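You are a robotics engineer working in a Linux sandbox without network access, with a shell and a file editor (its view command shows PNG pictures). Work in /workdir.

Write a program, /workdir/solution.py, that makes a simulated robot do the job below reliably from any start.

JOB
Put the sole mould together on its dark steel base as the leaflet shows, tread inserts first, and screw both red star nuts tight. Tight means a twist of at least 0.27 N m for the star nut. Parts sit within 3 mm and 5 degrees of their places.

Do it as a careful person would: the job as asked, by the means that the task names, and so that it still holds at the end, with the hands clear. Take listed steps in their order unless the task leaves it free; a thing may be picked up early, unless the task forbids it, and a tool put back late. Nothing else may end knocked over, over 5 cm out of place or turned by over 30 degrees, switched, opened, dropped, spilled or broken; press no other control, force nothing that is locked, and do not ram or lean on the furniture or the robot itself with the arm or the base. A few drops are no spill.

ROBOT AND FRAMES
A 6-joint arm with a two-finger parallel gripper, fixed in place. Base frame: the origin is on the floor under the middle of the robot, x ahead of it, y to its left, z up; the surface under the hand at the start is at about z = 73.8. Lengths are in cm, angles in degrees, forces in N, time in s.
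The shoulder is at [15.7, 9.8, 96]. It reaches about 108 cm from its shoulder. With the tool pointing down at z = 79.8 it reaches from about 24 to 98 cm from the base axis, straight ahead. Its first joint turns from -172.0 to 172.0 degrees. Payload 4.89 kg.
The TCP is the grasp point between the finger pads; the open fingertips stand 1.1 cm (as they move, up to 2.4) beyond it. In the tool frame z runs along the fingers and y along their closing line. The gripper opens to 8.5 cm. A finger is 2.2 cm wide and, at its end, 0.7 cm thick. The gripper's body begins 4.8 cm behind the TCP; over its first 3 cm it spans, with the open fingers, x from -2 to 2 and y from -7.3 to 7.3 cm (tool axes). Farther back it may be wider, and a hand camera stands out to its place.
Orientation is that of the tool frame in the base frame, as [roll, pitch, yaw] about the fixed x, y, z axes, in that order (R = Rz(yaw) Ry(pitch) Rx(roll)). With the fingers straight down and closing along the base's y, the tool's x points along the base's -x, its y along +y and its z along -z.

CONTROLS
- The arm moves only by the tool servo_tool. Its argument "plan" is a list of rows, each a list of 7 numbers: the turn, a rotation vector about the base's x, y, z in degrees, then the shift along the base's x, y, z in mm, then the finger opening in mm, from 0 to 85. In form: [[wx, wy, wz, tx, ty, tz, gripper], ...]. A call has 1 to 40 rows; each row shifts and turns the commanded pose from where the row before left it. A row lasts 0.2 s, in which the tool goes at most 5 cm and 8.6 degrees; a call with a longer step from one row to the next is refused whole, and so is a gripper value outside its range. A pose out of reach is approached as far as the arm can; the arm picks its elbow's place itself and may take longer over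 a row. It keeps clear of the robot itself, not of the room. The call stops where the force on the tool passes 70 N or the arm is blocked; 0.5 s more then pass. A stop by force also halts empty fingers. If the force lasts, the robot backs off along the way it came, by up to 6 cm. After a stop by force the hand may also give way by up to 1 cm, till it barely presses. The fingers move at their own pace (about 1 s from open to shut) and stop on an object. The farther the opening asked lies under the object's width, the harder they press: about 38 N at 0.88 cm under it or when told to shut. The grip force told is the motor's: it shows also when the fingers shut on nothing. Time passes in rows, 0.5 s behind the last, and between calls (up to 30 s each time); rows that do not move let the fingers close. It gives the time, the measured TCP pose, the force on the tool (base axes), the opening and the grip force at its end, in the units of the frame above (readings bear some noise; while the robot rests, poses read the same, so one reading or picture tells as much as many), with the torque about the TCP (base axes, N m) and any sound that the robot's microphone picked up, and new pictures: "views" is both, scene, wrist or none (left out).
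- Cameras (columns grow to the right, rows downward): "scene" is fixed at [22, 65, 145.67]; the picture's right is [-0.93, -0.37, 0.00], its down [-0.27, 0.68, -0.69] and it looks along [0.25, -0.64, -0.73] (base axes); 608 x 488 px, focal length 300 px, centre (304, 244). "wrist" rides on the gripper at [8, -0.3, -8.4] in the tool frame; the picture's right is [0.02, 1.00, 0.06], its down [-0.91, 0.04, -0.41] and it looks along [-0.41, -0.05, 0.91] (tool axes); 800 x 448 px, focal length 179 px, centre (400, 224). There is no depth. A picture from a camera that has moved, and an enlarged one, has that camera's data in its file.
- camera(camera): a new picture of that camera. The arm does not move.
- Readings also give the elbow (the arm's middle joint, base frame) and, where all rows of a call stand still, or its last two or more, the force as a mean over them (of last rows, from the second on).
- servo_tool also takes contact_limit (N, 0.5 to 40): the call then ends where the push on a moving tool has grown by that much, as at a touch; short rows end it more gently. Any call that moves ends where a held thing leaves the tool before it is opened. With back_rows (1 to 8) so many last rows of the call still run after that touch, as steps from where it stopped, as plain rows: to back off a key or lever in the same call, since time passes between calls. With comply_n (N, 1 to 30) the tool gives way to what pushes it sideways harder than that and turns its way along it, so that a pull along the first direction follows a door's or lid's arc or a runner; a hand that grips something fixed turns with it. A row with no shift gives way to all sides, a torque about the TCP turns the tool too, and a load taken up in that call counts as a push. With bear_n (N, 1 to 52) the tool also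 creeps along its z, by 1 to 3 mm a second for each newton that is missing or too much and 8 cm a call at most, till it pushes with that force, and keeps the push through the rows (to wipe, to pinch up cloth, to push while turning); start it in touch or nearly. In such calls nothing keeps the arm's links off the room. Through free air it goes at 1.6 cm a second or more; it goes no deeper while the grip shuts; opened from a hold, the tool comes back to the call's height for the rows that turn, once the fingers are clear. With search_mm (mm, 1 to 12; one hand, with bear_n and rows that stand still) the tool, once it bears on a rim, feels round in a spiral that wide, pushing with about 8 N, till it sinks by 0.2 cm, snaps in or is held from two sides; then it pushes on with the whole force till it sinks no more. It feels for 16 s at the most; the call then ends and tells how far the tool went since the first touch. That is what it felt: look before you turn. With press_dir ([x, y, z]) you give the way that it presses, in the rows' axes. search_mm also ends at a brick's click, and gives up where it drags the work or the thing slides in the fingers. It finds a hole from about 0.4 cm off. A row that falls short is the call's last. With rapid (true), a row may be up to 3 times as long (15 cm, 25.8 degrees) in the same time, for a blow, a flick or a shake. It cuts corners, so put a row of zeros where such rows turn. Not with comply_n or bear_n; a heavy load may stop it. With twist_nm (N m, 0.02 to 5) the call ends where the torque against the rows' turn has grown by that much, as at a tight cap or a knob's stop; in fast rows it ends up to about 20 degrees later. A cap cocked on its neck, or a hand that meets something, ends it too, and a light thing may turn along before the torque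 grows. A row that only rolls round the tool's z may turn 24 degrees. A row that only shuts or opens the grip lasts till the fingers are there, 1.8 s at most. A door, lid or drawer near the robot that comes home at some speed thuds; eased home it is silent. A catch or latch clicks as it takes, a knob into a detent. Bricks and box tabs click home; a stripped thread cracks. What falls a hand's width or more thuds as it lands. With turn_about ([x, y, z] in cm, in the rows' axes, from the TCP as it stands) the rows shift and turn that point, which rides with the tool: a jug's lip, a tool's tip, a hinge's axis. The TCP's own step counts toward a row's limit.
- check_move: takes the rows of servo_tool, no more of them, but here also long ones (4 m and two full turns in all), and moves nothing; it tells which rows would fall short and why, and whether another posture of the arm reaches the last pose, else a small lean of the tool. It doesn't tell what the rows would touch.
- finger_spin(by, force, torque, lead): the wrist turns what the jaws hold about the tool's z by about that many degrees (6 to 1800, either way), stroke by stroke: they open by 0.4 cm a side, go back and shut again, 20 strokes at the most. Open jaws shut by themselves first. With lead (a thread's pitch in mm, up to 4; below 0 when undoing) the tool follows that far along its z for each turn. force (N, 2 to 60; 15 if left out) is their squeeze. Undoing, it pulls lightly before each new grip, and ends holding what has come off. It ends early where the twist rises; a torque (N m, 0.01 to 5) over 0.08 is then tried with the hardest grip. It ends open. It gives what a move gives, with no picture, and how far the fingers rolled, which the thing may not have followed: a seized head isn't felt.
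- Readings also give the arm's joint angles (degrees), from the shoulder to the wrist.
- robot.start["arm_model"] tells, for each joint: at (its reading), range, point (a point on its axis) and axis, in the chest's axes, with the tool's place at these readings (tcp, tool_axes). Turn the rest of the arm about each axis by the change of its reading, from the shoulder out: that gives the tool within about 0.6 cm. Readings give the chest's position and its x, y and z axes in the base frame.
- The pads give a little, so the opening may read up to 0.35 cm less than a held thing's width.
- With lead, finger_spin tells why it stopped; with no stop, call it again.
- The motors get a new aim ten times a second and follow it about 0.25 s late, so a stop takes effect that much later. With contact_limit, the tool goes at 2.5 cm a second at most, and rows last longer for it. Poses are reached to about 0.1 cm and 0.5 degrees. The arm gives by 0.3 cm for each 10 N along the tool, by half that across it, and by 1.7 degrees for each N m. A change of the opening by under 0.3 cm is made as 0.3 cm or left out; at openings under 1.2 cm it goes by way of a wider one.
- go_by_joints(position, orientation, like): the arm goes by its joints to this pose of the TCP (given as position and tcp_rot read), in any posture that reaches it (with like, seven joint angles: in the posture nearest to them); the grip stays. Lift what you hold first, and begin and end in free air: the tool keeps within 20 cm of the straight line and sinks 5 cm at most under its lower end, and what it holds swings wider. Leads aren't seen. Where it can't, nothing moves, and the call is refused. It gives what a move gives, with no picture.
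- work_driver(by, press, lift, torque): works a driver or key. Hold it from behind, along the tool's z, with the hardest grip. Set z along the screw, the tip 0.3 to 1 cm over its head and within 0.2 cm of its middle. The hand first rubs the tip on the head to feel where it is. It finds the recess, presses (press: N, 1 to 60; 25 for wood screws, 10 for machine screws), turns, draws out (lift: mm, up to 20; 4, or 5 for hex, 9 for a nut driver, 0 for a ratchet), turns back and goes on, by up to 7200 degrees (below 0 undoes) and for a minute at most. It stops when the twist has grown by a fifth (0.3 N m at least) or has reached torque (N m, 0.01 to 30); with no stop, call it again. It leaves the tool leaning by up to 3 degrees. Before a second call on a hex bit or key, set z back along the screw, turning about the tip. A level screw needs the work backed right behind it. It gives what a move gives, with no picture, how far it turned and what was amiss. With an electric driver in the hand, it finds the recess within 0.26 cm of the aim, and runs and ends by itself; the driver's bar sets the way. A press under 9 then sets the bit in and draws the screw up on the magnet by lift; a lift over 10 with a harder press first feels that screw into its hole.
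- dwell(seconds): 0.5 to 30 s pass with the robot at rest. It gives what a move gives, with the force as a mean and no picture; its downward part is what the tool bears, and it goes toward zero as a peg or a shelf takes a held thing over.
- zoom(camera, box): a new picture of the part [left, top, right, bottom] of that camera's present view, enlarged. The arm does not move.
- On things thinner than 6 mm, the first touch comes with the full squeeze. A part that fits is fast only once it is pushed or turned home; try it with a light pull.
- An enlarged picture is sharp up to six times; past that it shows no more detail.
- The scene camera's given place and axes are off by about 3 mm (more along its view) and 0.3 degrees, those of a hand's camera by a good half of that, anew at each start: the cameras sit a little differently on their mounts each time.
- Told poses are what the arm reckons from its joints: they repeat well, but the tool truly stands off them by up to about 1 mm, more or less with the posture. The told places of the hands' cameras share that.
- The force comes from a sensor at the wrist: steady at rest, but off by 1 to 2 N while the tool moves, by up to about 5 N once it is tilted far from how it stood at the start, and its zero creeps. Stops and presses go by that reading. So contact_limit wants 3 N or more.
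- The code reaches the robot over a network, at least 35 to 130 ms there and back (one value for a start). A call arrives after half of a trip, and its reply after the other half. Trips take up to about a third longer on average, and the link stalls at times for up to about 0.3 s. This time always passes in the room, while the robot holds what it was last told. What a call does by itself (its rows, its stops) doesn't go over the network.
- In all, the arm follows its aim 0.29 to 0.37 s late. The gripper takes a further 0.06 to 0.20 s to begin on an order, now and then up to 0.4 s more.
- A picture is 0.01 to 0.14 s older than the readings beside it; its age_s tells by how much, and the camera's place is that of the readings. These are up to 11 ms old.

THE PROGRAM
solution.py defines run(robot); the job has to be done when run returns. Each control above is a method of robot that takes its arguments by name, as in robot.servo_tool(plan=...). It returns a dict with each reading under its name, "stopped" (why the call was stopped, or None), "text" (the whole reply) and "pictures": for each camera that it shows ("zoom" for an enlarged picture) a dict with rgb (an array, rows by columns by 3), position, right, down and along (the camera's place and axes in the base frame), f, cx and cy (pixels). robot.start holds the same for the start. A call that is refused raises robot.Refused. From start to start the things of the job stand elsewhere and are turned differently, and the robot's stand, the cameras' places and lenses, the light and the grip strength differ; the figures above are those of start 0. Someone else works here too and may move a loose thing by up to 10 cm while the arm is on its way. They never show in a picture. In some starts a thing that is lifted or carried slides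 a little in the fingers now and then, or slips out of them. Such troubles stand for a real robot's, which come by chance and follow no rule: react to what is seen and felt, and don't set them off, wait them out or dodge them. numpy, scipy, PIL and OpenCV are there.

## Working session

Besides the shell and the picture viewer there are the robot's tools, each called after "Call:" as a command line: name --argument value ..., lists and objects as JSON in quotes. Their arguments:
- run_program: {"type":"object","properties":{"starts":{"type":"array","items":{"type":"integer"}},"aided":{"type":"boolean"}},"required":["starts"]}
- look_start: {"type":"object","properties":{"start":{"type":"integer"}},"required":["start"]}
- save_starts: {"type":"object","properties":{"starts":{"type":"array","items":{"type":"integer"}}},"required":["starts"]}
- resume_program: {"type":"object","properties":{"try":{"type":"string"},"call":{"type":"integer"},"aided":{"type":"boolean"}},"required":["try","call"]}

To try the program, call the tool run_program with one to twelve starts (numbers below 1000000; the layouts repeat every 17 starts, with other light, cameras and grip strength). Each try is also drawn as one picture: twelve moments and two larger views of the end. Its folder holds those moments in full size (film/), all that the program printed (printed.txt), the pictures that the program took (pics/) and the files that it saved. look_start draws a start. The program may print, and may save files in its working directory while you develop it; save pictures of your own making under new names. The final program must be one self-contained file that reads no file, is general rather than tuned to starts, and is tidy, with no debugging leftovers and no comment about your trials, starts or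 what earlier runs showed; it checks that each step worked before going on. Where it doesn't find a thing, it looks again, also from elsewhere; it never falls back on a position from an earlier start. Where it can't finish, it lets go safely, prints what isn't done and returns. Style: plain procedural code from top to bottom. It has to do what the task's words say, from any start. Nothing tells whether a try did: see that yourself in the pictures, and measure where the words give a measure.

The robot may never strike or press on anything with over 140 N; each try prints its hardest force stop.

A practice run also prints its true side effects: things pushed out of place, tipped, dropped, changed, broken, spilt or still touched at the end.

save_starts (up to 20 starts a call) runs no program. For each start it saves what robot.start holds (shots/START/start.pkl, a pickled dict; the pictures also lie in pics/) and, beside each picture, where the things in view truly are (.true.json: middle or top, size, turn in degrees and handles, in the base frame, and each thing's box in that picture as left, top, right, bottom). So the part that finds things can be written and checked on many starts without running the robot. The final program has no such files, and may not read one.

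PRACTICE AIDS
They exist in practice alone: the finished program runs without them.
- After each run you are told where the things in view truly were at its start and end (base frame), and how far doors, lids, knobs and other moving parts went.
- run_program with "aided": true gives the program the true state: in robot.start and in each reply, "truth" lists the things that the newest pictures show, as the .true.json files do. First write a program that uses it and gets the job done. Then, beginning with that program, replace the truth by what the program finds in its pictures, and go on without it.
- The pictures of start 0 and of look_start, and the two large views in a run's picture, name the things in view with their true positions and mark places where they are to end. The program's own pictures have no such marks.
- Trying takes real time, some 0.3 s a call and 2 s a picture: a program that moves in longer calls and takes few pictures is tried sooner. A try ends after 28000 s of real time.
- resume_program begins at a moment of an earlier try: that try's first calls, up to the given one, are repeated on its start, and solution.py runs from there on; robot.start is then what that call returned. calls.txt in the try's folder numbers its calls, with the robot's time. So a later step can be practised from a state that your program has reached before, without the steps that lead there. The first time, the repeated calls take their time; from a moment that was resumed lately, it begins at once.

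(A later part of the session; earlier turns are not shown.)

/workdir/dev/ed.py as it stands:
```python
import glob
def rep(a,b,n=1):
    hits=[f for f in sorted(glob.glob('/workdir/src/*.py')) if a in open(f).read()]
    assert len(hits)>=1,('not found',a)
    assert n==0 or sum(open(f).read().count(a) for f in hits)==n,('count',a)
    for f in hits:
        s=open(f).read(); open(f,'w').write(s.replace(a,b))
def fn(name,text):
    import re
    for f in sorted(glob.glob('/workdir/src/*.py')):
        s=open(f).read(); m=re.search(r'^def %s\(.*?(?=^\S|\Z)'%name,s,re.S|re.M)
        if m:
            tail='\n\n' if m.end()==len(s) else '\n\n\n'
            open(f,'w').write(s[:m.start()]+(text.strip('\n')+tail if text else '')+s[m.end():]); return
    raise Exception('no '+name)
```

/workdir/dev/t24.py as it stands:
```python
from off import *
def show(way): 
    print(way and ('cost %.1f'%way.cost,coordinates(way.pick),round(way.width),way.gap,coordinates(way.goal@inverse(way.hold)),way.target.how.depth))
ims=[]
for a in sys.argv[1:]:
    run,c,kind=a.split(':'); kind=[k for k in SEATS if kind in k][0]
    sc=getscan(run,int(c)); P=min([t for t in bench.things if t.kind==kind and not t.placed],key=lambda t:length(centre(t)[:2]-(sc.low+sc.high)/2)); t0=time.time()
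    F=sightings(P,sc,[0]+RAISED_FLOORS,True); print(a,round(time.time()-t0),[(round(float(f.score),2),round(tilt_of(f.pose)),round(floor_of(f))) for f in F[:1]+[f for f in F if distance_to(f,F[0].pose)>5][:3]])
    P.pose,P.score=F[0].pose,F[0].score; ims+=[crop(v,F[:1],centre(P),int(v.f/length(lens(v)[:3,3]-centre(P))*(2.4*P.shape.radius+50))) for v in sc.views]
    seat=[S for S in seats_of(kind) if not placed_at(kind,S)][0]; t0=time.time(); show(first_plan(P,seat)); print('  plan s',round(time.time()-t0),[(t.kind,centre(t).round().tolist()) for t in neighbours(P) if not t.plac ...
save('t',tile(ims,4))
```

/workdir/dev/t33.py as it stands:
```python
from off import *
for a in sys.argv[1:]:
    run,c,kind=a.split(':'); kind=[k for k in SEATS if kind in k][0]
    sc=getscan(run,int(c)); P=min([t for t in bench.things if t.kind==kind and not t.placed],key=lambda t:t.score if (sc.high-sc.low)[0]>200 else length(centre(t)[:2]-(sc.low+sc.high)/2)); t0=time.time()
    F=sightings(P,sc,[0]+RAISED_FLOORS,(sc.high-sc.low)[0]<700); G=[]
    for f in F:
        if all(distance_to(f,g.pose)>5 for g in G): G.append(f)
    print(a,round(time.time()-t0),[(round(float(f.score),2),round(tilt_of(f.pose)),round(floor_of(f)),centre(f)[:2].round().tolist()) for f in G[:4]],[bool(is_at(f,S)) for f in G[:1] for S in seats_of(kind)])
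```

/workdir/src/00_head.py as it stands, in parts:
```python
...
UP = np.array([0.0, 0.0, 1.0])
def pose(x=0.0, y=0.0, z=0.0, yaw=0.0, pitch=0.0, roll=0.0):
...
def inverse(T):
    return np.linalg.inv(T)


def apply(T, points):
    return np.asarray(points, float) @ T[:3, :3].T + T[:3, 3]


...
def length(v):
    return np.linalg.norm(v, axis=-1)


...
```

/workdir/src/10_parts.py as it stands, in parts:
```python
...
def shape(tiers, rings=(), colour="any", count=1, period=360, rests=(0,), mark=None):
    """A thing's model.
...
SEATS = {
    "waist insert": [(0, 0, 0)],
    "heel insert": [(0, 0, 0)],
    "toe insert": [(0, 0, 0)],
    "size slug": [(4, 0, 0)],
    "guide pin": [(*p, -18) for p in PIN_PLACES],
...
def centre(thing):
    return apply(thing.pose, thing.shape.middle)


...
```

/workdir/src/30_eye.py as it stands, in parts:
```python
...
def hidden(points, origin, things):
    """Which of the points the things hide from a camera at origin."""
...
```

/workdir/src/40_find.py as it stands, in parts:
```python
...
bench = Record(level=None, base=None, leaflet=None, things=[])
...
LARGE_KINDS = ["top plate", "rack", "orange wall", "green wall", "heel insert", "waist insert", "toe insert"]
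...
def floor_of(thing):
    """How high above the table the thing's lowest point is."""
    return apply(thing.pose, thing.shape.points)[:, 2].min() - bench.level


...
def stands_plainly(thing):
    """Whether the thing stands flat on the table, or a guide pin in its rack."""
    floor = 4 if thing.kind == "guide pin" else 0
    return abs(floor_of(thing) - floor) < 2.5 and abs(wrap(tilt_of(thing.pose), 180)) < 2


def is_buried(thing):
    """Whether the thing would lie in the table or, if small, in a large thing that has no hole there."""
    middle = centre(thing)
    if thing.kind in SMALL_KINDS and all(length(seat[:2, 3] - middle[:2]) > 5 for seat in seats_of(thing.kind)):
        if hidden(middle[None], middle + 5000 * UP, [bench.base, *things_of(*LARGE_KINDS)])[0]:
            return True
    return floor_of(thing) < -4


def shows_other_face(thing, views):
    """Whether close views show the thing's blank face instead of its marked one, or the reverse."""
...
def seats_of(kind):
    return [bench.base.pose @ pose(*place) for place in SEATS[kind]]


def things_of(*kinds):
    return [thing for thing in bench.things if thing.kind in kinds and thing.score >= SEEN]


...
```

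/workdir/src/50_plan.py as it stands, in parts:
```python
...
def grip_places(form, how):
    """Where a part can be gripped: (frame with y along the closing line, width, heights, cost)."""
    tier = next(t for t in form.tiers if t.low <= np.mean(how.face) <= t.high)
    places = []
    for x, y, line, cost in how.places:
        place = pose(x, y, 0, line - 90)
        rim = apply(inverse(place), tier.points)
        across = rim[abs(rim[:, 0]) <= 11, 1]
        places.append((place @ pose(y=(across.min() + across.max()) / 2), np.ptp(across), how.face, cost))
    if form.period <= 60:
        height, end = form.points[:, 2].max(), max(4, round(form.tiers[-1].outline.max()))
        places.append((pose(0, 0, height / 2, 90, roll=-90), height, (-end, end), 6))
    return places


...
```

View /workdir/pics/t.png

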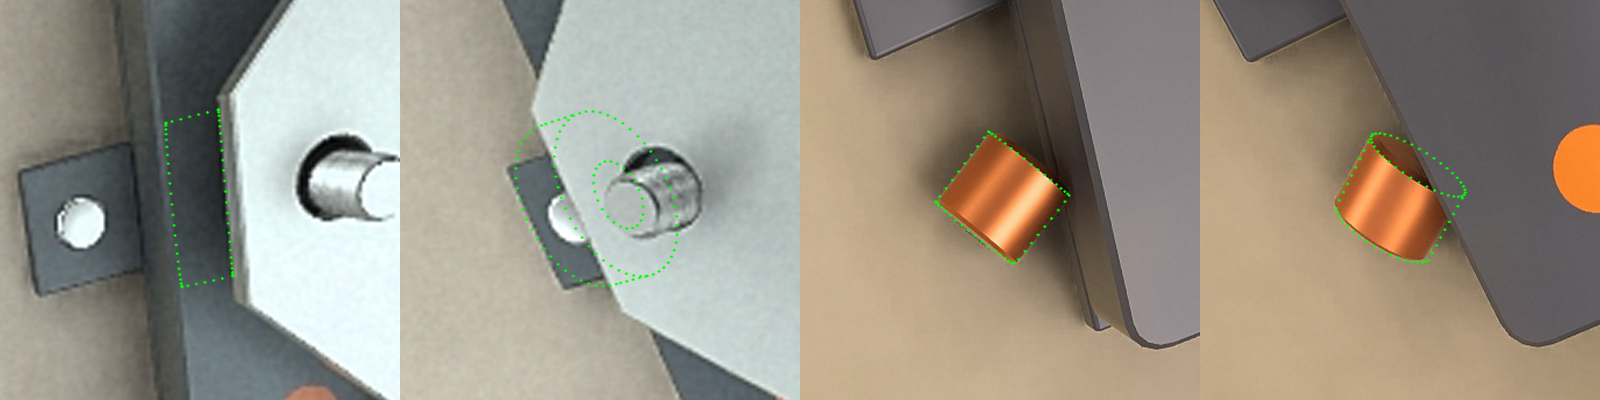

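```bash
cd /workdir/dev && python - <<'EOF'
from ed import *
fn('is_buried','''
def is_buried(thing):
    """Whether the thing would lie in the table or, if small, in a large thing that has no hole there."""
    at_seat = any(length((seat[:3, 3] - centre(thing))[:2]) < 8 for seat in seats_of(thing.kind))
    if thing.kind in LARGE_KINDS or at_seat or thing.kind == "guide pin" and stands_plainly(thing):
        return floor_of(thing) < -4
    points = apply(thing.pose, thing.shape.body.points) + UP
    covered = hidden(points, centre(thing) + 5000 * UP, [bench.base, *things_of(*LARGE_KINDS)])
    return floor_of(thing) < -4 or covered.mean() > 0.15
''')
rep('for place in SEATS[kind]]','for place in SEATS.get(kind, ())]')
rep('''        height, end = form.points[:, 2].max(), max(4, round(form.tiers[-1].outline.max()))
        places.append((pose(0, 0, height / 2, 90, roll=-90), height, (-end, end), 6))''','''        end = max(4, round(form.tiers[-1].outline.max()))
        for roll, cost in ((90, 6), (67, 14), (45, 15), (23, 13)):    # from end to end, or cornerwise
            place = pose(0, 0, form.points[:, 2].max() / 2, 90, roll=-roll)
            across = apply(inverse(place), form.points)[:, 1]
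            places.append((place @ pose(y=(across.min() + across.max()) / 2), np.ptp(across), (-end, end), cost))''')
EOF
ls ../runs/024_start42/statec8*; python t33.py 024_start40:376:slug 024_start42:811:collar 024_start42:815:collar &  python t24.py 024_start38:{338,358}:slug 024_start40:261:slug 024_start42:815:collar; wait
```

```text
../runs/024_start42/statec811.pkl
../runs/024_start42/statec815.pkl
../runs/024_start42/statec819.pkl
../runs/024_start42/statec823.pkl
../runs/024_start42/statec844.pkl
../runs/024_start42/statec865.pkl
../runs/024_start42/statec886.pkl
024_start40:376:slug 4 [(0.57, 12, 27, [756.0, 475.0])] [False]
024_start42:811:collar 9 [(0.54, 101, 19, [496.0, 13.0]), (0.46, 86, 21, [497.0, 14.0]), (0.44, 101, 28, [498.0, 11.0]), (0.35, 86, 31, [497.0, 16.0])] [False, False]
024_start42:815:collar 7 [(0.43, 77, 67, [554.0, -74.0]), (0.43, 105, 20, [538.0, -88.0]), (0.39, 77, 58, [553.0, -76.0]), (0.38, 108, 28, [561.0, -98.0])] [False, False]
024_start38:338:slug 0 [(0.87, 93, -1), (0.52, 0, 0), (0.41, 89, 0)]
None
  plan s 22 [('base', [596.0, -120.0, 753.0]), ('green wall', [712.0, -197.0, 747.0])]
024_start38:358:slug 0 [(0.84, 93, -1), (0.65, 88, 0), (0.46, 0, 0), (0.4, 90, 1)]
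None
  plan s 23 [('base', [596.0, -120.0, 753.0]), ('green wall', [712.0, -197.0, 747.0])]
024_start40:261:slug 6 [(0.87, 133, 24), (0.86, 48, 24), (0.59, 0, 24), (0.57, 0, 28)]
('cost 11.1', array([629.34,  67.1 , 809.04,   7.09,   0.  ,   4.35]), 16, 6, array([512.56, 353.32, 777.37,  24.47,  43.16,  -0.  ]), 0)
  plan s 6 [('base', [632.0, 73.0, 762.0])]
024_start42:815:collar 7 [(0.43, 77, 67), (0.43, 105, 20), (0.39, 77, 58), (0.38, 108, 28)]
('cost 15.4', array([555.2 , -91.11, 834.1 , -85.83,  30.  ,   0.  ]), 28, 6, array([554.64, -56.65, 808.69, -25.11, -47.43,   0.94]), 18)
  plan s 0 [('base', [558.0, 50.0, 751.0])]
```

```bash
cd /workdir && wc -l src/*.py && cat build.py && cat src/00_head.py src/10_parts.py src/20_arm.py
```

```text
  109 src/00_head.py
  148 src/10_parts.py
  127 src/20_arm.py
  245 src/30_eye.py
  321 src/40_find.py
  275 src/50_plan.py
  145 src/60_look.py
  306 src/70_act.py
   49 src/80_run.py
 1725 total
"""build.py            debug build;  build.py final  clean build;  build.py RUN STEP  resume build"""
import sys,glob,pickle,base64
s=''.join(open(f).read() for f in sorted(glob.glob('/workdir/src/*.py')))
if sys.argv[1:]==['final']: s=''.join(l for l in s.splitlines(True) if '#DBG' not in l)
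else:
    s+=open('/workdir/dev/debug.py').read()
    import os
    if os.environ.get('DROPS'): s+='DROPS=dict(%s)\n'%os.environ['DROPS']
    if len(sys.argv)>2:
        b=open(glob.glob(f'/workdir/runs/{sys.argv[1]}/state{sys.argv[2]}.pkl')[0],'rb').read(); s+='STATE=%r\n'%base64.b64encode(b); print('call',pickle.loads(b)['calls'])
open('/workdir/solution.py','w').write(s); compile(s,'solution.py','exec')
"""Assemble the sole mould on its base and tighten both star nuts.

Lengths are in mm, angles in degrees and forces in N. A pose is a 4 x 4 matrix in
the robot's base frame. Parts are found by matching their edges in pictures of the
wrist camera, which is first calibrated on the mould's base.
"""
from contextlib import suppress
from functools import lru_cache
from itertools import product
from types import SimpleNamespace as Record

import cv2
import numpy as np
from scipy import ndimage
from scipy.spatial.transform import Rotation


class Trouble(Exception):
    """A step did not work out."""


# ---------------------------------------------------------------- geometry

UP = np.array([0.0, 0.0, 1.0])


def pose(x=0.0, y=0.0, z=0.0, yaw=0.0, pitch=0.0, roll=0.0):
    a, b, c = np.cos(np.radians([yaw, pitch, roll]))
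    p, q, r = np.sin(np.radians([yaw, pitch, roll]))
    return np.array([[a * b, a * q * r - p * c, a * q * c + p * r, x],
                     [p * b, p * q * r + a * c, p * q * c - a * r, y],
                     [-q, b * r, b * c, z],
                     [0, 0, 0, 1]])


def nudge(step):
    """The pose made of a shift and a rotation vector."""
    T = pose(*step[:3])
    T[:3, :3] = Rotation.from_rotvec(step[3:], degrees=True).as_matrix()
    return T


def inverse(T):
    return np.linalg.inv(T)


def apply(T, points):
    return np.asarray(points, float) @ T[:3, :3].T + T[:3, 3]


def raised(T, height):
    T = T.copy()
    T[2, 3] += height
    return T


def turn_between(A, B):
    return Rotation.from_matrix(B[:3, :3] @ A[:3, :3].T).as_rotvec(degrees=True)


def length(v):
    return np.linalg.norm(v, axis=-1)


def unit(v):
    return v / (length(v)[..., None] + 1e-12)


def wrap(angle, period=360):
    return (angle + period / 2) % period - period / 2


def heading(v):
    return np.degrees(np.arctan2(v[1], v[0]))


def tilt_of(T):
    return np.degrees(np.arccos(np.clip(T[2, 2], -1, 1)))


def at_height(points, z):
    return np.c_[points, np.full(len(points), float(z))]


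def circle(radius, x=0.0, y=0.0, n=36):
    a = np.arange(n) * 2 * np.pi / n
    return np.c_[x + radius * np.cos(a), y + radius * np.sin(a)]


def oblong(x, y, cut=0.5):
    """A rectangle with these half sizes and with its corners cut off."""
    half = np.array([(x, cut - y), (x, y - cut), (x - cut, y), (cut - x, y)], float)
    return np.vstack([half, -half])


def resample(outline, n):
    """n evenly spaced points on a closed outline, and its direction at each."""
    sides = np.roll(outline, -1, 0) - outline
    ends = np.cumsum(length(sides))
    along = (np.arange(n) + 0.5) * ends[-1] / n
    i = np.searchsorted(ends, along)
    return outline[i] + sides[i] + unit(sides[i]) * (along - ends[i])[:, None], unit(sides[i])


def corners(box):
    """The corners of a box that is given by its ranges along x, y and z."""
    return np.array(list(product(*box)), float)


# ---------------------------------------------------------------- the things

def shape(tiers, rings=(), colour="any", count=1, period=360, rests=(0,), mark=None):
    """A thing's model.

    tiers are prisms (outline, bottom, top, chamfer), the widest first; rings are holes
    or marks (x, y, z, radius, goes through). The thing looks the same after a turn by
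    period about its z (0: after any turn). rests are the pitches at which it can lie.
    mark is a patch (x, y, half width) that is patterned on top and blank underneath.
    """
    solids = []
    for outline, low, high, chamfer in tiers:
        outline = np.array(outline, float)
        if cv2.contourArea(outline.astype(np.float32), oriented=True) < 0:
            outline = outline[::-1]
        corner = outline.min(0) - 2
        mask = np.zeros(((outline.max(0) + 2 - corner) * 5).astype(int)[::-1], np.uint8)
        cv2.fillPoly(mask, [((outline - corner) * 5).round().astype(np.int32)], 1)
        perimeter = cv2.arcLength(outline.astype(np.float32), True)
        rim, along = resample(outline, int(5.5 * perimeter ** 0.5))
        solids.append(Record(outline=outline, low=low, high=high, chamfer=chamfer, rim=rim,
                             along=along, corner=corner, mask=cv2.erode(mask, None, iterations=2),
                             points=np.vstack([at_height(rim, low), at_height(rim, high)])))
    body = solids[0]
    area = cv2.moments(body.outline.astype(np.float32))
    middle = np.array([area["m10"], area["m01"]]) / area["m00"]
    return Record(tiers=solids, body=body, rings=rings, colour=colour, count=count, period=period,
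                  rests=rests, mark=mark, middle=np.r_[middle, (body.low + body.high) / 2],
                  radius=length(body.outline - middle).max(),
                  points=np.vstack([tier.points for tier in solids]))


HEEL = [(-26.9, 21), (-41.5, 21.5), (-54, 21.2), (-64.4, 19.7), (-72.2, 16.2), (-77.6, 11.5),
        (-80.5, 6), (-81.4, 0), (-80.7, -5.4), (-78.1, -10.5), (-73, -15.5), (-65.8, -19.3),
        (-55.6, -21), (-41.6, -21.7), (-26.9, -22.4)]
WAIST = [(-25.1, 21.2), (-13.9, 20.8), (0.4, 22.8), (12.9, 25.3), (24.9, 27.9), (33.2, 29),
         (33.2, -29.2), (21.5, -29.1), (5.7, -27.2), (-6.7, -24.9), (-18, -23.6), (-25.1, -22.9)]
TOE = [(35, 29.3), (48.5, 28.8), (59.2, 26.5), (67.9, 22.3), (75.5, 16.8), (80.1, 10.3),
       (81.9, 3.4), (81, -4.1), (78, -10), (70.2, -17.9), (60.8, -23.2), (47.5, -26.9), (35, -28.6)]
ORANGE = [(-98, 1.1), (-98, 52), (-96.8, 54.8), (-94, 55.9), (94, 55.9), (96.8, 54.8),
          (98, 52), (98, 1.1), (83.1, 1.1), (82.4, 10), (77.1, 17.8), (69.7, 23.8),
          (60.2, 28.4), (49, 30.8), (36.9, 31.5), (24.6, 29.9), (0.2, 24.9), (-13.2, 23),
          (-40.5, 23.4), (-53.7, 23.2), (-65.2, 21.8), (-73.7, 18), (-79.8, 12.8), (-82.4, 8),
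          (-83.1, 1.1)]
GREEN = [(-98, -1.1), (-98, -52), (-96.8, -54.8), (-94, -55.9), (94, -55.9), (96.8, -54.8),
         (98, -52), (98, -1.1), (82.6, -1.1), (82.1, -4.4), (78.1, -12.2), (71.3, -19.1),
         (61.4, -24.8), (47.8, -28.5), (33.7, -30.3), (19.8, -30.6), (-19.1, -25), (-31.5, -24.1),
         (-56, -22.9), (-67, -21.1), (-74.9, -17), (-80.5, -11.6), (-82.6, -7.5), (-83.2, -1.1)]
STAR = [(13 * np.cos(a) + 7 * np.cos(a + b), 13 * np.sin(a) + 7 * np.sin(a + b))
        for a in np.radians(range(30, 360, 60)) for b in np.radians(np.arange(-98, 98, 19.6))]
PIN_PLACES = [(-70, 44), (70, 44), (-70, -44), (70, -44)]
STUD_PLACES = [(-111, 0), (111, 0)]
VENT_PLACES = [(-52, 0), (52, 0)]
DOWELS = [(-68, 4), (-40, 2.8), (-16, 4), (24, 2.8), (46, 4), (68, 2.8)]
RACK_SLOTS = (-75, -25, 25, 75)
BASE_HEIGHT = 24

# Hue, its tolerance, and the least and greatest saturation.
COLOURS = {"red": (0, 17, 0.35, 1), "copper": (21, 15, 0.35, 1), "brass": (46, 22, 0.25, 1),
           "blue": (220, 25, 0.3, 1), "steel": (0, 180, 0, 0.3), "any": (0, 180, 0, 1)}

SHAPES = {
    "base": shape([(oblong(135, 65, 3), -BASE_HEIGHT, 0, 1)]
                  + [(circle(r, x, n=12), 0, 7, 1.2) for x, r in DOWELS]
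                  + [(circle(5, *p, n=18), 0, 40, 1) for p in STUD_PLACES]
                  + [(oblong(12, 12) + (x, 0), -BASE_HEIGHT, -18, 2) for x in (-146, 146)],
                  [(*p, -1, 6.3, False) for p in PIN_PLACES]
                  + [(112, y, 0.2, 6, False) for y in (-44, 44)]),
    "leaflet": shape([(oblong(210, 150) + (0, 150), -3, 0, 0),
                      (oblong(200.5, 43.5) + (0, 51.2), 0, 0.1, 0),
                      (oblong(59, 28.2) + (126, 45.3), 0, 0.1, 0)]),
    "top plate": shape([(oblong(127.2, 56, 39), 0, 8, 0.9), (oblong(31.5, 14.1, 3), 8, 24, 1.2)],
                       [(*p, 7.6, 7.1, True) for p in PIN_PLACES]
                       + [(*p, 7.6, 6.2, True) for p in STUD_PLACES]
                       + [(*p, 7.6, 3.5, True) for p in VENT_PLACES]
                       + [(0, 0, 23.4, 6.4, False)], "steel", period=180),
    "rack": shape([(oblong(100, 18, 2), 0, 26, 0.8)], [(25, 0, 25.5, 3.8, False)], count=2),
    "orange wall": shape([(ORANGE, 0, 14, 0.5)],
                         [(-70, 44, 13.7, 6.8, True), (70, 44, 13.7, 6.8, True),
                          (88, 44, 14.1, 6, False)], "steel"),
    "green wall": shape([(GREEN, 0, 14, 0.5)],
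                        [(-70, -44, 13.7, 6.8, True), (70, -44, 13.7, 6.8, True),
                         (88, -44, 14.1, 6, False)], "steel"),
    "heel insert": shape([(HEEL, 0, 9.2, 0.4)], [(-68, 0, 9, 4.7, True), (-40, 0, 9, 3.5, True)],
                         "brass", rests=(0, 90, 180), mark=(-54, 0, 5.5)),
    "waist insert": shape([(WAIST, 0, 9, 0.4)],
                          [(-16, 0, 8.7, 4.7, True), (4, 0, 8.7, 8.7, True), (24, 0, 8.7, 3.5, True)],
                          "brass", rests=(0, 90, 180)),
    "toe insert": shape([(TOE, 0, 9.2, 0.4)], [(46, 0, 9, 4.7, True), (68, 0, 9, 3.5, True)],
                        "brass", rests=(0, -90, 180), mark=(54, 14, 5.5)),
    "star nut": shape([(STAR, 9, 21, 1), (circle(10), 0, 9, 0)], [(0, 0, 20.5, 5.4, True)],
                      "red", count=2, period=60, rests=(0, 90, 180)),
    "collar": shape([(circle(14), 0, 9, 0.2)], [(0, 0, 8.8, 5.7, True)],
                    "steel", count=2, period=0, rests=(0, 90)),
    "sprue bush": shape([(circle(12), 21, 32, 1), (circle(6), 0, 21, 0)], [(0, 0, 32, 3.5, False)],
                        "brass", period=0, rests=(0, 74, 90, 180)),
    "size slug": shape([(circle(8), 0, 13, 0.6)], [],
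                       "copper", period=0, rests=(0, 90, 180), mark=(0, 0, 4)),
    "vent pin": shape([(circle(7), 8, 20, 1.2), (circle(3, n=18), 0, 8, 0)], [],
                      "blue", count=2, period=0, rests=(0, 90, 180)),
    "guide pin": shape([(circle(6), 2.5, 50, 2.5), (circle(3.6), 0, 2.5, 0)], [(0, 0, 50, 3.5, False)],
                       "steel", count=4, period=0, rests=(90, 0)),
}

# The places of the parts on the base, in the order of the leaflet's steps.
SEATS = {
    "waist insert": [(0, 0, 0)],
    "heel insert": [(0, 0, 0)],
    "toe insert": [(0, 0, 0)],
    "size slug": [(4, 0, 0)],
    "guide pin": [(*p, -18) for p in PIN_PLACES],
    "orange wall": [(0, 0, 0)],
    "green wall": [(0, 0, 0)],
    "top plate": [(0, 0, 14)],
    "vent pin": [(*p, 14) for p in VENT_PLACES],
    "sprue bush": [(0, 0, 17)],
    "collar": [(*p, 22) for p in STUD_PLACES],
    "star nut": [(*p, 31) for p in STUD_PLACES],
}


def make_thing(kind, T):
    return Record(kind=kind, shape=SHAPES[kind], pose=T, score=0.0, placed=False, drags=0)


def put(thing, T, **changes):
    """A copy of the thing at another pose."""
    return Record(**{**vars(thing), "pose": T, **changes})


def centre(thing):
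    return apply(thing.pose, thing.shape.middle)


def distance_to(thing, T):
    """How far the thing stands off the pose T, leaving aside turns that do not change it."""
    period = thing.shape.period
    points = thing.shape.points if period > 60 else thing.shape.points * UP
    return min(length(apply(thing.pose, points) - apply(T @ pose(yaw=yaw), points)).max()
               for yaw in range(0, 360, period or 360))


def within(tier, points):
    """Which points, in the thing's own frame, lie inside the tier's outline."""
    cell = np.clip((points[..., :2] - tier.corner) * 5, 0, np.array(tier.mask.shape[::-1]) - 1)
    return tier.mask[cell[..., 1].astype(int), cell[..., 0].astype(int)] > 0


# ---------------------------------------------------------------- the arm

SHOULDER = np.array([60, 0, 960])    # where the first two joints' axes meet
WRIST = np.array([0, 0, -242])       # where the last two meet, in the tool frame
OFFSET = 134                         # how far the wrist stands out of the arm's plane
DOWN = pose(pitch=180)               # fingers straight down, camera on the robot's side

arm = Record(robot=None, reply=None, at=None, aim=None, grip=85.0, held=None, hold=None)


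def note(reply):
    arm.reply = reply
    arm.at = pose(*np.multiply(reply["position"], 10), *reply["tcp_rot"][::-1])
    return reply


def tool(x, y, z, yaw=0.0, lean=0.0, roll=0.0):
    """A tool pose; lean turns it about the fingers' closing line."""
    return pose(x, y, z, yaw, lean, roll) @ DOWN


def first_joint(T):
    wrist = apply(T, WRIST)[:2] - SHOULDER[:2]
    return heading(wrist) - np.degrees(np.arcsin(min(1, OFFSET / length(wrist))))


def forearm_end(T):
    """Both ends of the link between the forearm and the wrist, for a tool pose."""
    sideways = pose(yaw=first_joint(T))[:3, 1]
    outer = apply(T, WRIST) + 100 * unit(np.cross(sideways, T[:3, 2]))
    return outer - OFFSET * sideways, outer


def reachable(T):
    stretch = forearm_end(T)[0] - SHOULDER
    return length(stretch) < 808 and length(stretch[:2]) > 165


def within_reach(T):
    """The pose, shifted towards the middle of the arm's range until the arm gets there."""
    out = T[:2, 3] - SHOULDER[:2]
    for radius in np.linspace(length(out), 550, 100):
        shifted = pose(*unit(out) * radius - out) @ T
        if reachable(shifted):
            break
    return shifted


def coordinates(T):
    """The arguments of tool() for a pose, with the yaw in the wrist's range."""
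    yaw, lean, roll = Rotation.from_matrix((T @ DOWN)[:3, :3]).as_euler("ZYX", degrees=True)
    middle = first_joint(T)
    return np.r_[T[:3, 3], middle + wrap(yaw - middle), lean, roll]


def between(A, B, step):
    """Tool poses on the straight way from A to B, at most step mm apart."""
    a, b = coordinates(A), coordinates(B)
    n = int(max(length((b - a)[:3]) / step, length((b - a)[3:]) / 7.5)) + 1
    return [tool(*c) for c in np.linspace(a, b, n + 1)]


def move(*goals, step=30, rest=1, **options):
    """Go straight from pose to pose, step mm a row, then rest some rows. False if stopped."""
    aims = [arm.aim]
    for goal in goals:
        if not np.allclose(goal, aims[-1]):
            aims += between(aims[-1], goal, step)[1:]
    aims += [goals[-1]] * max(rest, len(aims) == 1)
    rows = [np.r_[turn_between(A, B), (B - A)[:3, 3], arm.grip].tolist() for A, B in zip(aims, aims[1:])]
    for i in range(0, len(rows), 40):
        if note(arm.robot.servo_tool(plan=rows[i:i + 40], **options))["stopped"]:
            arm.aim = arm.at.copy()
            return False
    drifted = rest >= 3 and length((arm.at - aims[-1])[:3, 3]) > 1.2
    arm.aim = arm.at.copy() if drifted else aims[-1]
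    return True


def bear(force, shift=(0, 0, 0), **options):
    """Push straight down with this force, and keep pushing through a shift."""
    n = int(length(shift) / 6)
    plan = [[0, 0, 0, 0, 0, 0, arm.grip]] * 3 + [[0, 0, 0, *np.divide(shift, n or 1).tolist(), arm.grip]] * n
    note(arm.robot.servo_tool(plan=plan, bear_n=force, press_dir=[0, 0, -1], **options))
    arm.aim = arm.at.copy()


def settle(goal, tolerance):
    """Go gently to a pose nearby, and take out the error that the joints leave."""
    aim = goal
    for _ in range(5):
        if not move(aim, step=5, rest=int(aim is goal), contact_limit=12):
            move(raised(arm.aim, 15), step=8, rest=3)
            raise Trouble("the hand met something that was not seen")
        error = (goal - arm.at)[:3, 3]
        if length(error * (1, 1, 0.5)) < tolerance:
            break
        aim = pose(*0.8 * error) @ arm.aim


def set_grip(width):
    arm.grip = float(np.clip(width, 0, 85))
    note(arm.robot.servo_tool(plan=[[0, 0, 0, 0, 0, 0, arm.grip]]))


def opening():
    return 10 * arm.reply["gripper_width"]


def holding():
    return opening() > arm.grip + 4


def fingertip(width):
    """How far the fingertips stand beyond the TCP at this opening."""
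    return np.sqrt(55 ** 2 - (width / 2 - 6.2) ** 2) - 31.2


def finger_boxes(width):
    """Boxes round both fingers, in the tool frame."""
    half, tip = width / 2, fingertip(width)
    boxes = [((-11, 11), (half, half + 7.5), (tip - 38, tip)),
             ((-9, 9), (half + 2, half + 12), (tip - 38, tip - 17)),
             ((-14, 14), (half + 2, half + 24), (tip - 52, tip - 38)),
             ((-20, 20), (half + 2, half / 2 + 52), (-78, tip - 52))]
    return boxes + [(x, (-y[1], -y[0]), z) for x, y, z in boxes]
```

```bash
cd /workdir && cat src/50_plan.py
```

```text
# ---------------------------------------------------------------- planning

def handling(depth, floor, drop, face, places=((0, 0, 90, 0),), hover=0):
    """How a part is handled.

    It slides by depth into its seat, where the fingers have room down to floor (in its
    own z), and is let go between hover and drop above it. It is gripped within the heights
    face, at one of the places (x, y, heading of the closing line, cost).
    """
    return Record(depth=depth, floor=floor, drop=drop, face=face, places=places, hover=hover)


HANDLING = {
    "heel insert": handling(8, 0, 2, (0, 9), [(-48, 0, 90, 0), (-54, 0, 0, 3)]),
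    "waist insert": handling(8, 0, 2, (0, 9), [(4, 15.5, 0, 0), (4, -15.5, 0, 0), (-3, 0, 90, 3)]),
    "toe insert": handling(8, 0, 2, (0, 9), [(48, 0, 90, 0), (58, 0, 0, 3)]),
    "size slug": handling(9, 9, 5, (0, 13)),
    "guide pin": handling(18, 18, 5, (30, 48)),
    "orange wall": handling(32, 9, 6, (0, 14), [(-15, 40, 90, 0), (-45, 40, 90, 5), (40, 40, 90, 5)]),
    "green wall": handling(32, 9, 6, (0, 14), [(-4, -40, 90, 0), (-45, -40, 90, 5), (27, -40, 90, 3)]),
    "top plate": handling(26, 8, 1, (8, 24), [(0, 0, 90, 0), (0, 0, 0, 3)]),
    "vent pin": handling(8, 8, 4.5, (8, 19), hover=1.5),
    "sprue bush": handling(21, 21, 10, (21, 32), hover=1.5),
    "collar": handling(18, 0, 5, (0, 9), hover=2.5),
    "star nut": handling(9, 0, 1, (9, 21), [(0, 0, 0, 0), (0, 0, 90, 4)]),
}
FLAT_KINDS = ("heel insert", "waist insert", "toe insert", "orange wall", "green wall", "top plate", "collar")
LEANS = (0, -10, 10, -20, 20, -30, 30, -37, 37, -45, 45, -53, 53)
TIP_GRID = corners([range(-16, 17, 2), [0], range(-14, 13)])


def box_points(boxes, step):
    points = []
    for box in boxes:
        grid = corners([np.linspace(a, b, int((b - a) / step) + 2) for a, b in box])
        points.append(grid[((grid == grid.min(0)) | (grid == grid.max(0))).any(1)])
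    return np.vstack(points)


HAND = box_points([((-20, 20), (-73, 73), (-78, -48)), ((-40, 40), (-45, 45), (-150, -68)),
                   ((30, 112), (-32, 32), (-122, -70)), ((-72, -38), (-35, 35), (-130, -73)),
                   ((-45, 45), (-45, 45), (-290, -130))], 20)
KNUCKLE = box_points([[(-45, 45)] * 3], 25)


@lru_cache
def finger_points(width):
    boxes = finger_boxes(width)
    return np.vstack([box_points(boxes[::4], 4), box_points(boxes, 9)])


def arm_points(T):
    """Points on the hand, without its fingers, and on the wrist."""
    return np.vstack([apply(T, HAND)] + [KNUCKLE + p for p in np.linspace(*forearm_end(T), 3)])


def obstacles(*without):
    """The relief without some things, widened by a tight, a safe and a wide margin."""
    heights = relief([t for t in bench.things if not any(t is w for w in without)])
    discs = [cv2.getStructuringElement(cv2.MORPH_ELLIPSE, (n, n)) for n in (3, 9, 25)]
    tight, safe, wide = (cv2.dilate(heights, disc) for disc in discs)
    return Record(tight=tight, safe=safe, wide=wide)


def free_space(room):
    """A map of how far each place on the table is from the nearest obstacle."""
    return cv2.distanceTransform((room.tight < bench.level + 1).astype(np.uint8), cv2.DIST_L2, 5)


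def headroom(heights, points):
    return (points[:, 2] - ground_at(heights, points)).min()


def stance(T, width, room):
    """The cost of gripping or letting go at a tool pose, and how far each finger may open."""
    twist = abs(wrap(heading(T[:, 1]) - 90 - first_joint(T)))
    lean = 180 - tilt_of(T)
    if (lean < 55 and twist < 160 - lean and reachable(T) and reachable(raised(T, 30))
            and headroom(room.wide, arm_points(T)) > 3):
        for gap, heights, cost in ((6, room.safe, 0), (3, room.safe, 1), (3, room.tight, 3),
                                   (1.6, room.tight, 6)):
            openings = round(width), min(85, round(width + 2 * gap))
            if all(headroom(heights, apply(T, finger_points(w))) > 0 for w in openings):
                return cost + twist / 120 + lean / 10, gap
    return np.inf, 0


def pad_place(frame, turned, face, bottom, ending, most):
    """Where the fingertips best stand to grip the stretch face on the z axis of a frame.

    They stay above the height bottom. ending is the frame's pose once the part is put down,
    over a floor at 0. Gives the cost, the tips' middle, and the fall at the end (up to most).
    """
    line = apply(frame, np.arange(face[0] + 0.5, face[1])[:, None] * UP)
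    tips = line.mean(0) + apply(turned, TIP_GRID)
    on_pad = (line - tips[:, None]) @ turned[:3, :3]
    covered = ((abs(on_pad[..., 0]) < 11) & (on_pad[..., 2] < 0)).sum(1)
    ends = tips[:, None] + np.outer((-11, 11), turned[:3, 0])
    drop = np.maximum(0, 1 - apply(ending @ inverse(frame), ends)[..., 2].min(1))
    cost = 30 / (covered + 0.1) + 0.3 * drop + 0.05 * length(tips - line.mean(0))
    cost[(covered < 4) | (drop > most) | (ends[..., 2].min(1) < bottom + 1.1)] = np.inf
    return cost.min(), tips[cost.argmin()], drop[cost.argmin()]


def grip_places(form, how):
    """Where a part can be gripped: (frame with y along the closing line, width, heights, cost)."""
    tier = next(t for t in form.tiers if t.low <= np.mean(how.face) <= t.high)
    places = []
    for x, y, line, cost in how.places:
        place = pose(x, y, 0, line - 90)
        rim = apply(inverse(place), tier.points)
        across = rim[abs(rim[:, 0]) <= 11, 1]
        places.append((place @ pose(y=(across.min() + across.max()) / 2), np.ptp(across), how.face, cost))
    if form.period <= 60:
        end = max(4, round(form.tiers[-1].outline.max()))
        for roll, cost in ((90, 6), (67, 14), (45, 15), (23, 13)):    # from end to end, or cornerwise
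            place = pose(0, 0, form.points[:, 2].max() / 2, 90, roll=-roll)
            across = apply(inverse(place), form.points)[:, 1]
            places.append((place @ pose(y=(across.min() + across.max()) / 2), np.ptp(across), (-end, end), cost))
    return places


def grips(part, ending, how, room):
    """The ways to grip a part that is to be put down at the pose ending; the cheapest first."""
    form = part.shape
    ways = []
    for spin, (place, width, face, cost) in product(range(0, 360, form.period or 15), grip_places(form, how)):
        start = part.pose @ pose(yaw=spin)
        frame = start @ place
        slope = np.degrees(np.arcsin(np.clip(frame[2, 1], -1, 1)))
        if abs(slope) > (40 if form.period else 8) or abs((ending @ place)[2, 1]) > 0.14:
            continue
        beside = apply(frame, [(0, -width / 2 - 5, 0), (0, width / 2 + 5, 0)])
        bottom = max(bench.level + floor_of(part), *ground_at(room.tight, beside) - width * abs(frame[2, 1]))
        for side, lean in product((-1, 1), LEANS):
            turned = (pose(yaw=heading(frame[:, 1]) - 90 * side, roll=slope * side * (abs(slope) > 3))
                      @ tool(0, 0, 0, lean=lean))
            if tilt_of(ending @ inverse(start) @ turned) < 125:
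                continue
            pad_cost, tip, drop = pad_place(frame, turned, face, bottom, ending @ place, how.drop)
            slides = (0,) if form.period or lean and not place[2, 1] else (0, -7, 7, -9, 9)
            for slide, lift in product(slides, (0, 2) if pad_cost < 5 else (0,)):
                T = pose(*tip + lift * UP) @ turned @ pose(slide, 0, -fingertip(width))
                ways.append(Record(cost=cost + pad_cost + lift + abs(slide) + (abs(lean) + abs(slope)) / 10,
                                   pick=T, start=start, hold=inverse(T) @ start, width=width,
                                   drop=max(0, drop - lift * (tilt_of(start) < 45))))
    return sorted((way for way in ways if way.cost < np.inf), key=lambda way: way.cost)


def plan_move(part, target, *without):
    """The cheapest way to take the part to one of the target's poses, or None."""
    if part.kind == "size slug" and target.how.depth and tilt_of(part.pose) > 45:
        return None    # it is first stood on the table, to see that its number is on top
    room = obstacles(part, *without)
    ending = raised(target.poses[0], -target.floor)
    best = Record(cost=np.inf)
    endings = {}
    for way in grips(part, ending, target.how, room):
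        if way.cost >= best.cost:
            break
        if target.screwed and tilt_of(way.hold) < 177:
            continue
        pick_cost, way.gap = stance(way.pick, way.width, room)
        way.cost += pick_cost
        if way.cost < best.cost:
            key = tuple(way.hold.round(1).flat)
            if key not in endings:
                tools = [raised(goal @ inverse(way.hold), way.drop) for goal in target.poses]
                endings[key] = min((*stance(T, way.width, room), i) for i, T in enumerate(tools))
            end_cost, way.end_gap, i = endings[key]
            way.cost, way.goal, way.target = way.cost + end_cost, target.poses[i], target
            best = min(best, way, key=lambda w: w.cost)
    return best if best.cost < np.inf else None


def seat_target(kind, seat):
    period, how = SHAPES[kind].period, HANDLING[kind]
    return Record(poses=[seat @ pose(yaw=yaw) for yaw in range(0, 360, period or 15)],
                  floor=seat[2, 3] + how.floor, how=how, screwed=kind == "star nut")


def table_target(part, poses):
    how = Record(**{**vars(HANDLING[part.kind]), "depth": 0, "drop": 3, "hover": 0})
    return Record(poses=poses, floor=bench.level, how=how, screwed=False)


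def free_spots(part):
    """Three free places on the table near the base, as poses that face away from the arm."""
    spots = apply(bench.base.pose, corners([range(-400, 401, 20), range(-200, 61, 20), [-BASE_HEIGHT]]))
    merits = (np.minimum(ground_at(free_space(obstacles(part)), spots), part.shape.radius + 95)
              - 0.15 * abs(length((spots - SHOULDER)[:, :2]) - 560) - 0.08 * length(spots - centre(part))
              + 0.15 * np.minimum(spots[:, 0] - 480, 0))
    for _ in range(3):
        spot = spots[np.argmax(merits)]
        merits[length(spots - spot) < 70] = -np.inf
        yield pose(*spot, first_joint(tool(*spot)))


def stages(part, seat, spot):
    """The seat, then the ways to lie at a spot from which it is one move away, then two..."""
    unused = [[spot @ pose(yaw=yaw) @ lying(part.kind, rest) for yaw in range(0, 360, 30)]
              for rest in part.shape.rests]
    if seat is None:
        yield from (table_target(part, poses) for poses in unused)
        return
    targets = [seat_target(part.kind, seat)]
    for target in targets:
        yield target
        for poses in unused:
            useful = [T for T in poses if plan_move(put(part, T), target, part)]
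            if useful:
                targets.append(table_target(part, useful))
                poses.clear()


def plan_drag(part):
    """Where the shut fingers can press on a flat part, and the shift that frees it; or None."""
    room = obstacles(part)
    space, points = free_space(room), apply(part.pose, part.shape.points)
    tools = [tool(*centre(part)[:2], points[:, 2].max(), yaw, lean) @ pose(11 * np.sign(lean), 0, -fingertip(0))
             for lean, yaw in product(LEANS, range(0, 360, 8))]
    costs = np.array([stance(T, 0, room)[0] for T in tools])
    tools = [tools[i] for i in np.argsort(costs)[:30] if costs[i] < np.inf]
    shifts = []
    for shift in np.vstack([at_height(circle(r), 0) for r in (35, 70, 110)]):
        gaps = [ground_at(space, points + share * shift).min() for share in np.linspace(0, 1, 12)]
        if min(gaps[1:]) > min(gaps[0] - 0.5, 8) and min(gaps[3:]) > 0:
            merit = min(gaps[-1], 50) - 0.3 * length(centre(part) + shift - centre(bench.base))
            shifts.append((merit, shift))
    for (_, shift), T in product(sorted(shifts, key=lambda s: -s[0]), tools):
        if all(stance(pose(*share * shift) @ T, 0, room)[0] < np.inf for share in (1, 0.7, 0.4)):
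            return T, shift
    return None


def lies_over(upper, lower):
    """Whether some of one thing is straight above the other."""
    overlap = any(hidden(apply(a.pose, a.shape.points), centre(a) + far * UP, [b]).any()
                  for a, b, far in ((upper, lower, -5000), (lower, upper, 5000)))
    return overlap and centre(upper)[2] > centre(lower)[2]


def first_plan(part, seat, *without):
    """The first move on the part's shortest way to its seat (None: aside), if there is one."""
    for spot in free_spots(part):
        for target in stages(part, seat, spot):
            way = plan_move(part, target, *without)
            if way:
                return way
    return None


def route(goal):
    """Poses that lead from the present one to the goal, over and round the obstacles."""
    room = obstacles(arm.held)
    fingers = np.vstack([finger_points(round(w)) for w in (opening(), arm.grip)])
    if arm.held:
        fingers = np.vstack([fingers, apply(arm.hold, arm.held.shape.points)])
    routes = []
    for back in (0, 60, 120, 200):
        front = bench.leaflet.pose[0, 3] - back
        stops = [pose(min(0, front - T[0, 3])) @ T for T in (arm.aim, goal) if back]
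        stops = [arm.aim, *stops, goal]
        height = bench.level
        for A, B in zip(stops, stops[1:]):
            for T in between(A, B, 15):
                low = apply(T, fingers)
                spare = min(headroom(room.wide, low) - 12, headroom(room.wide, arm_points(T)) - 5,
                            low[:, 2].min() - bench.level - 42)
                height = max(height, T[2, 3] - spare)
        stops = [within_reach(raised(T, max(0, height - T[2, 3]))) for T in stops]
        routes.append((height + 0.3 * back, stops + [goal]))
    return min(routes, key=lambda r: r[0])[1]
```

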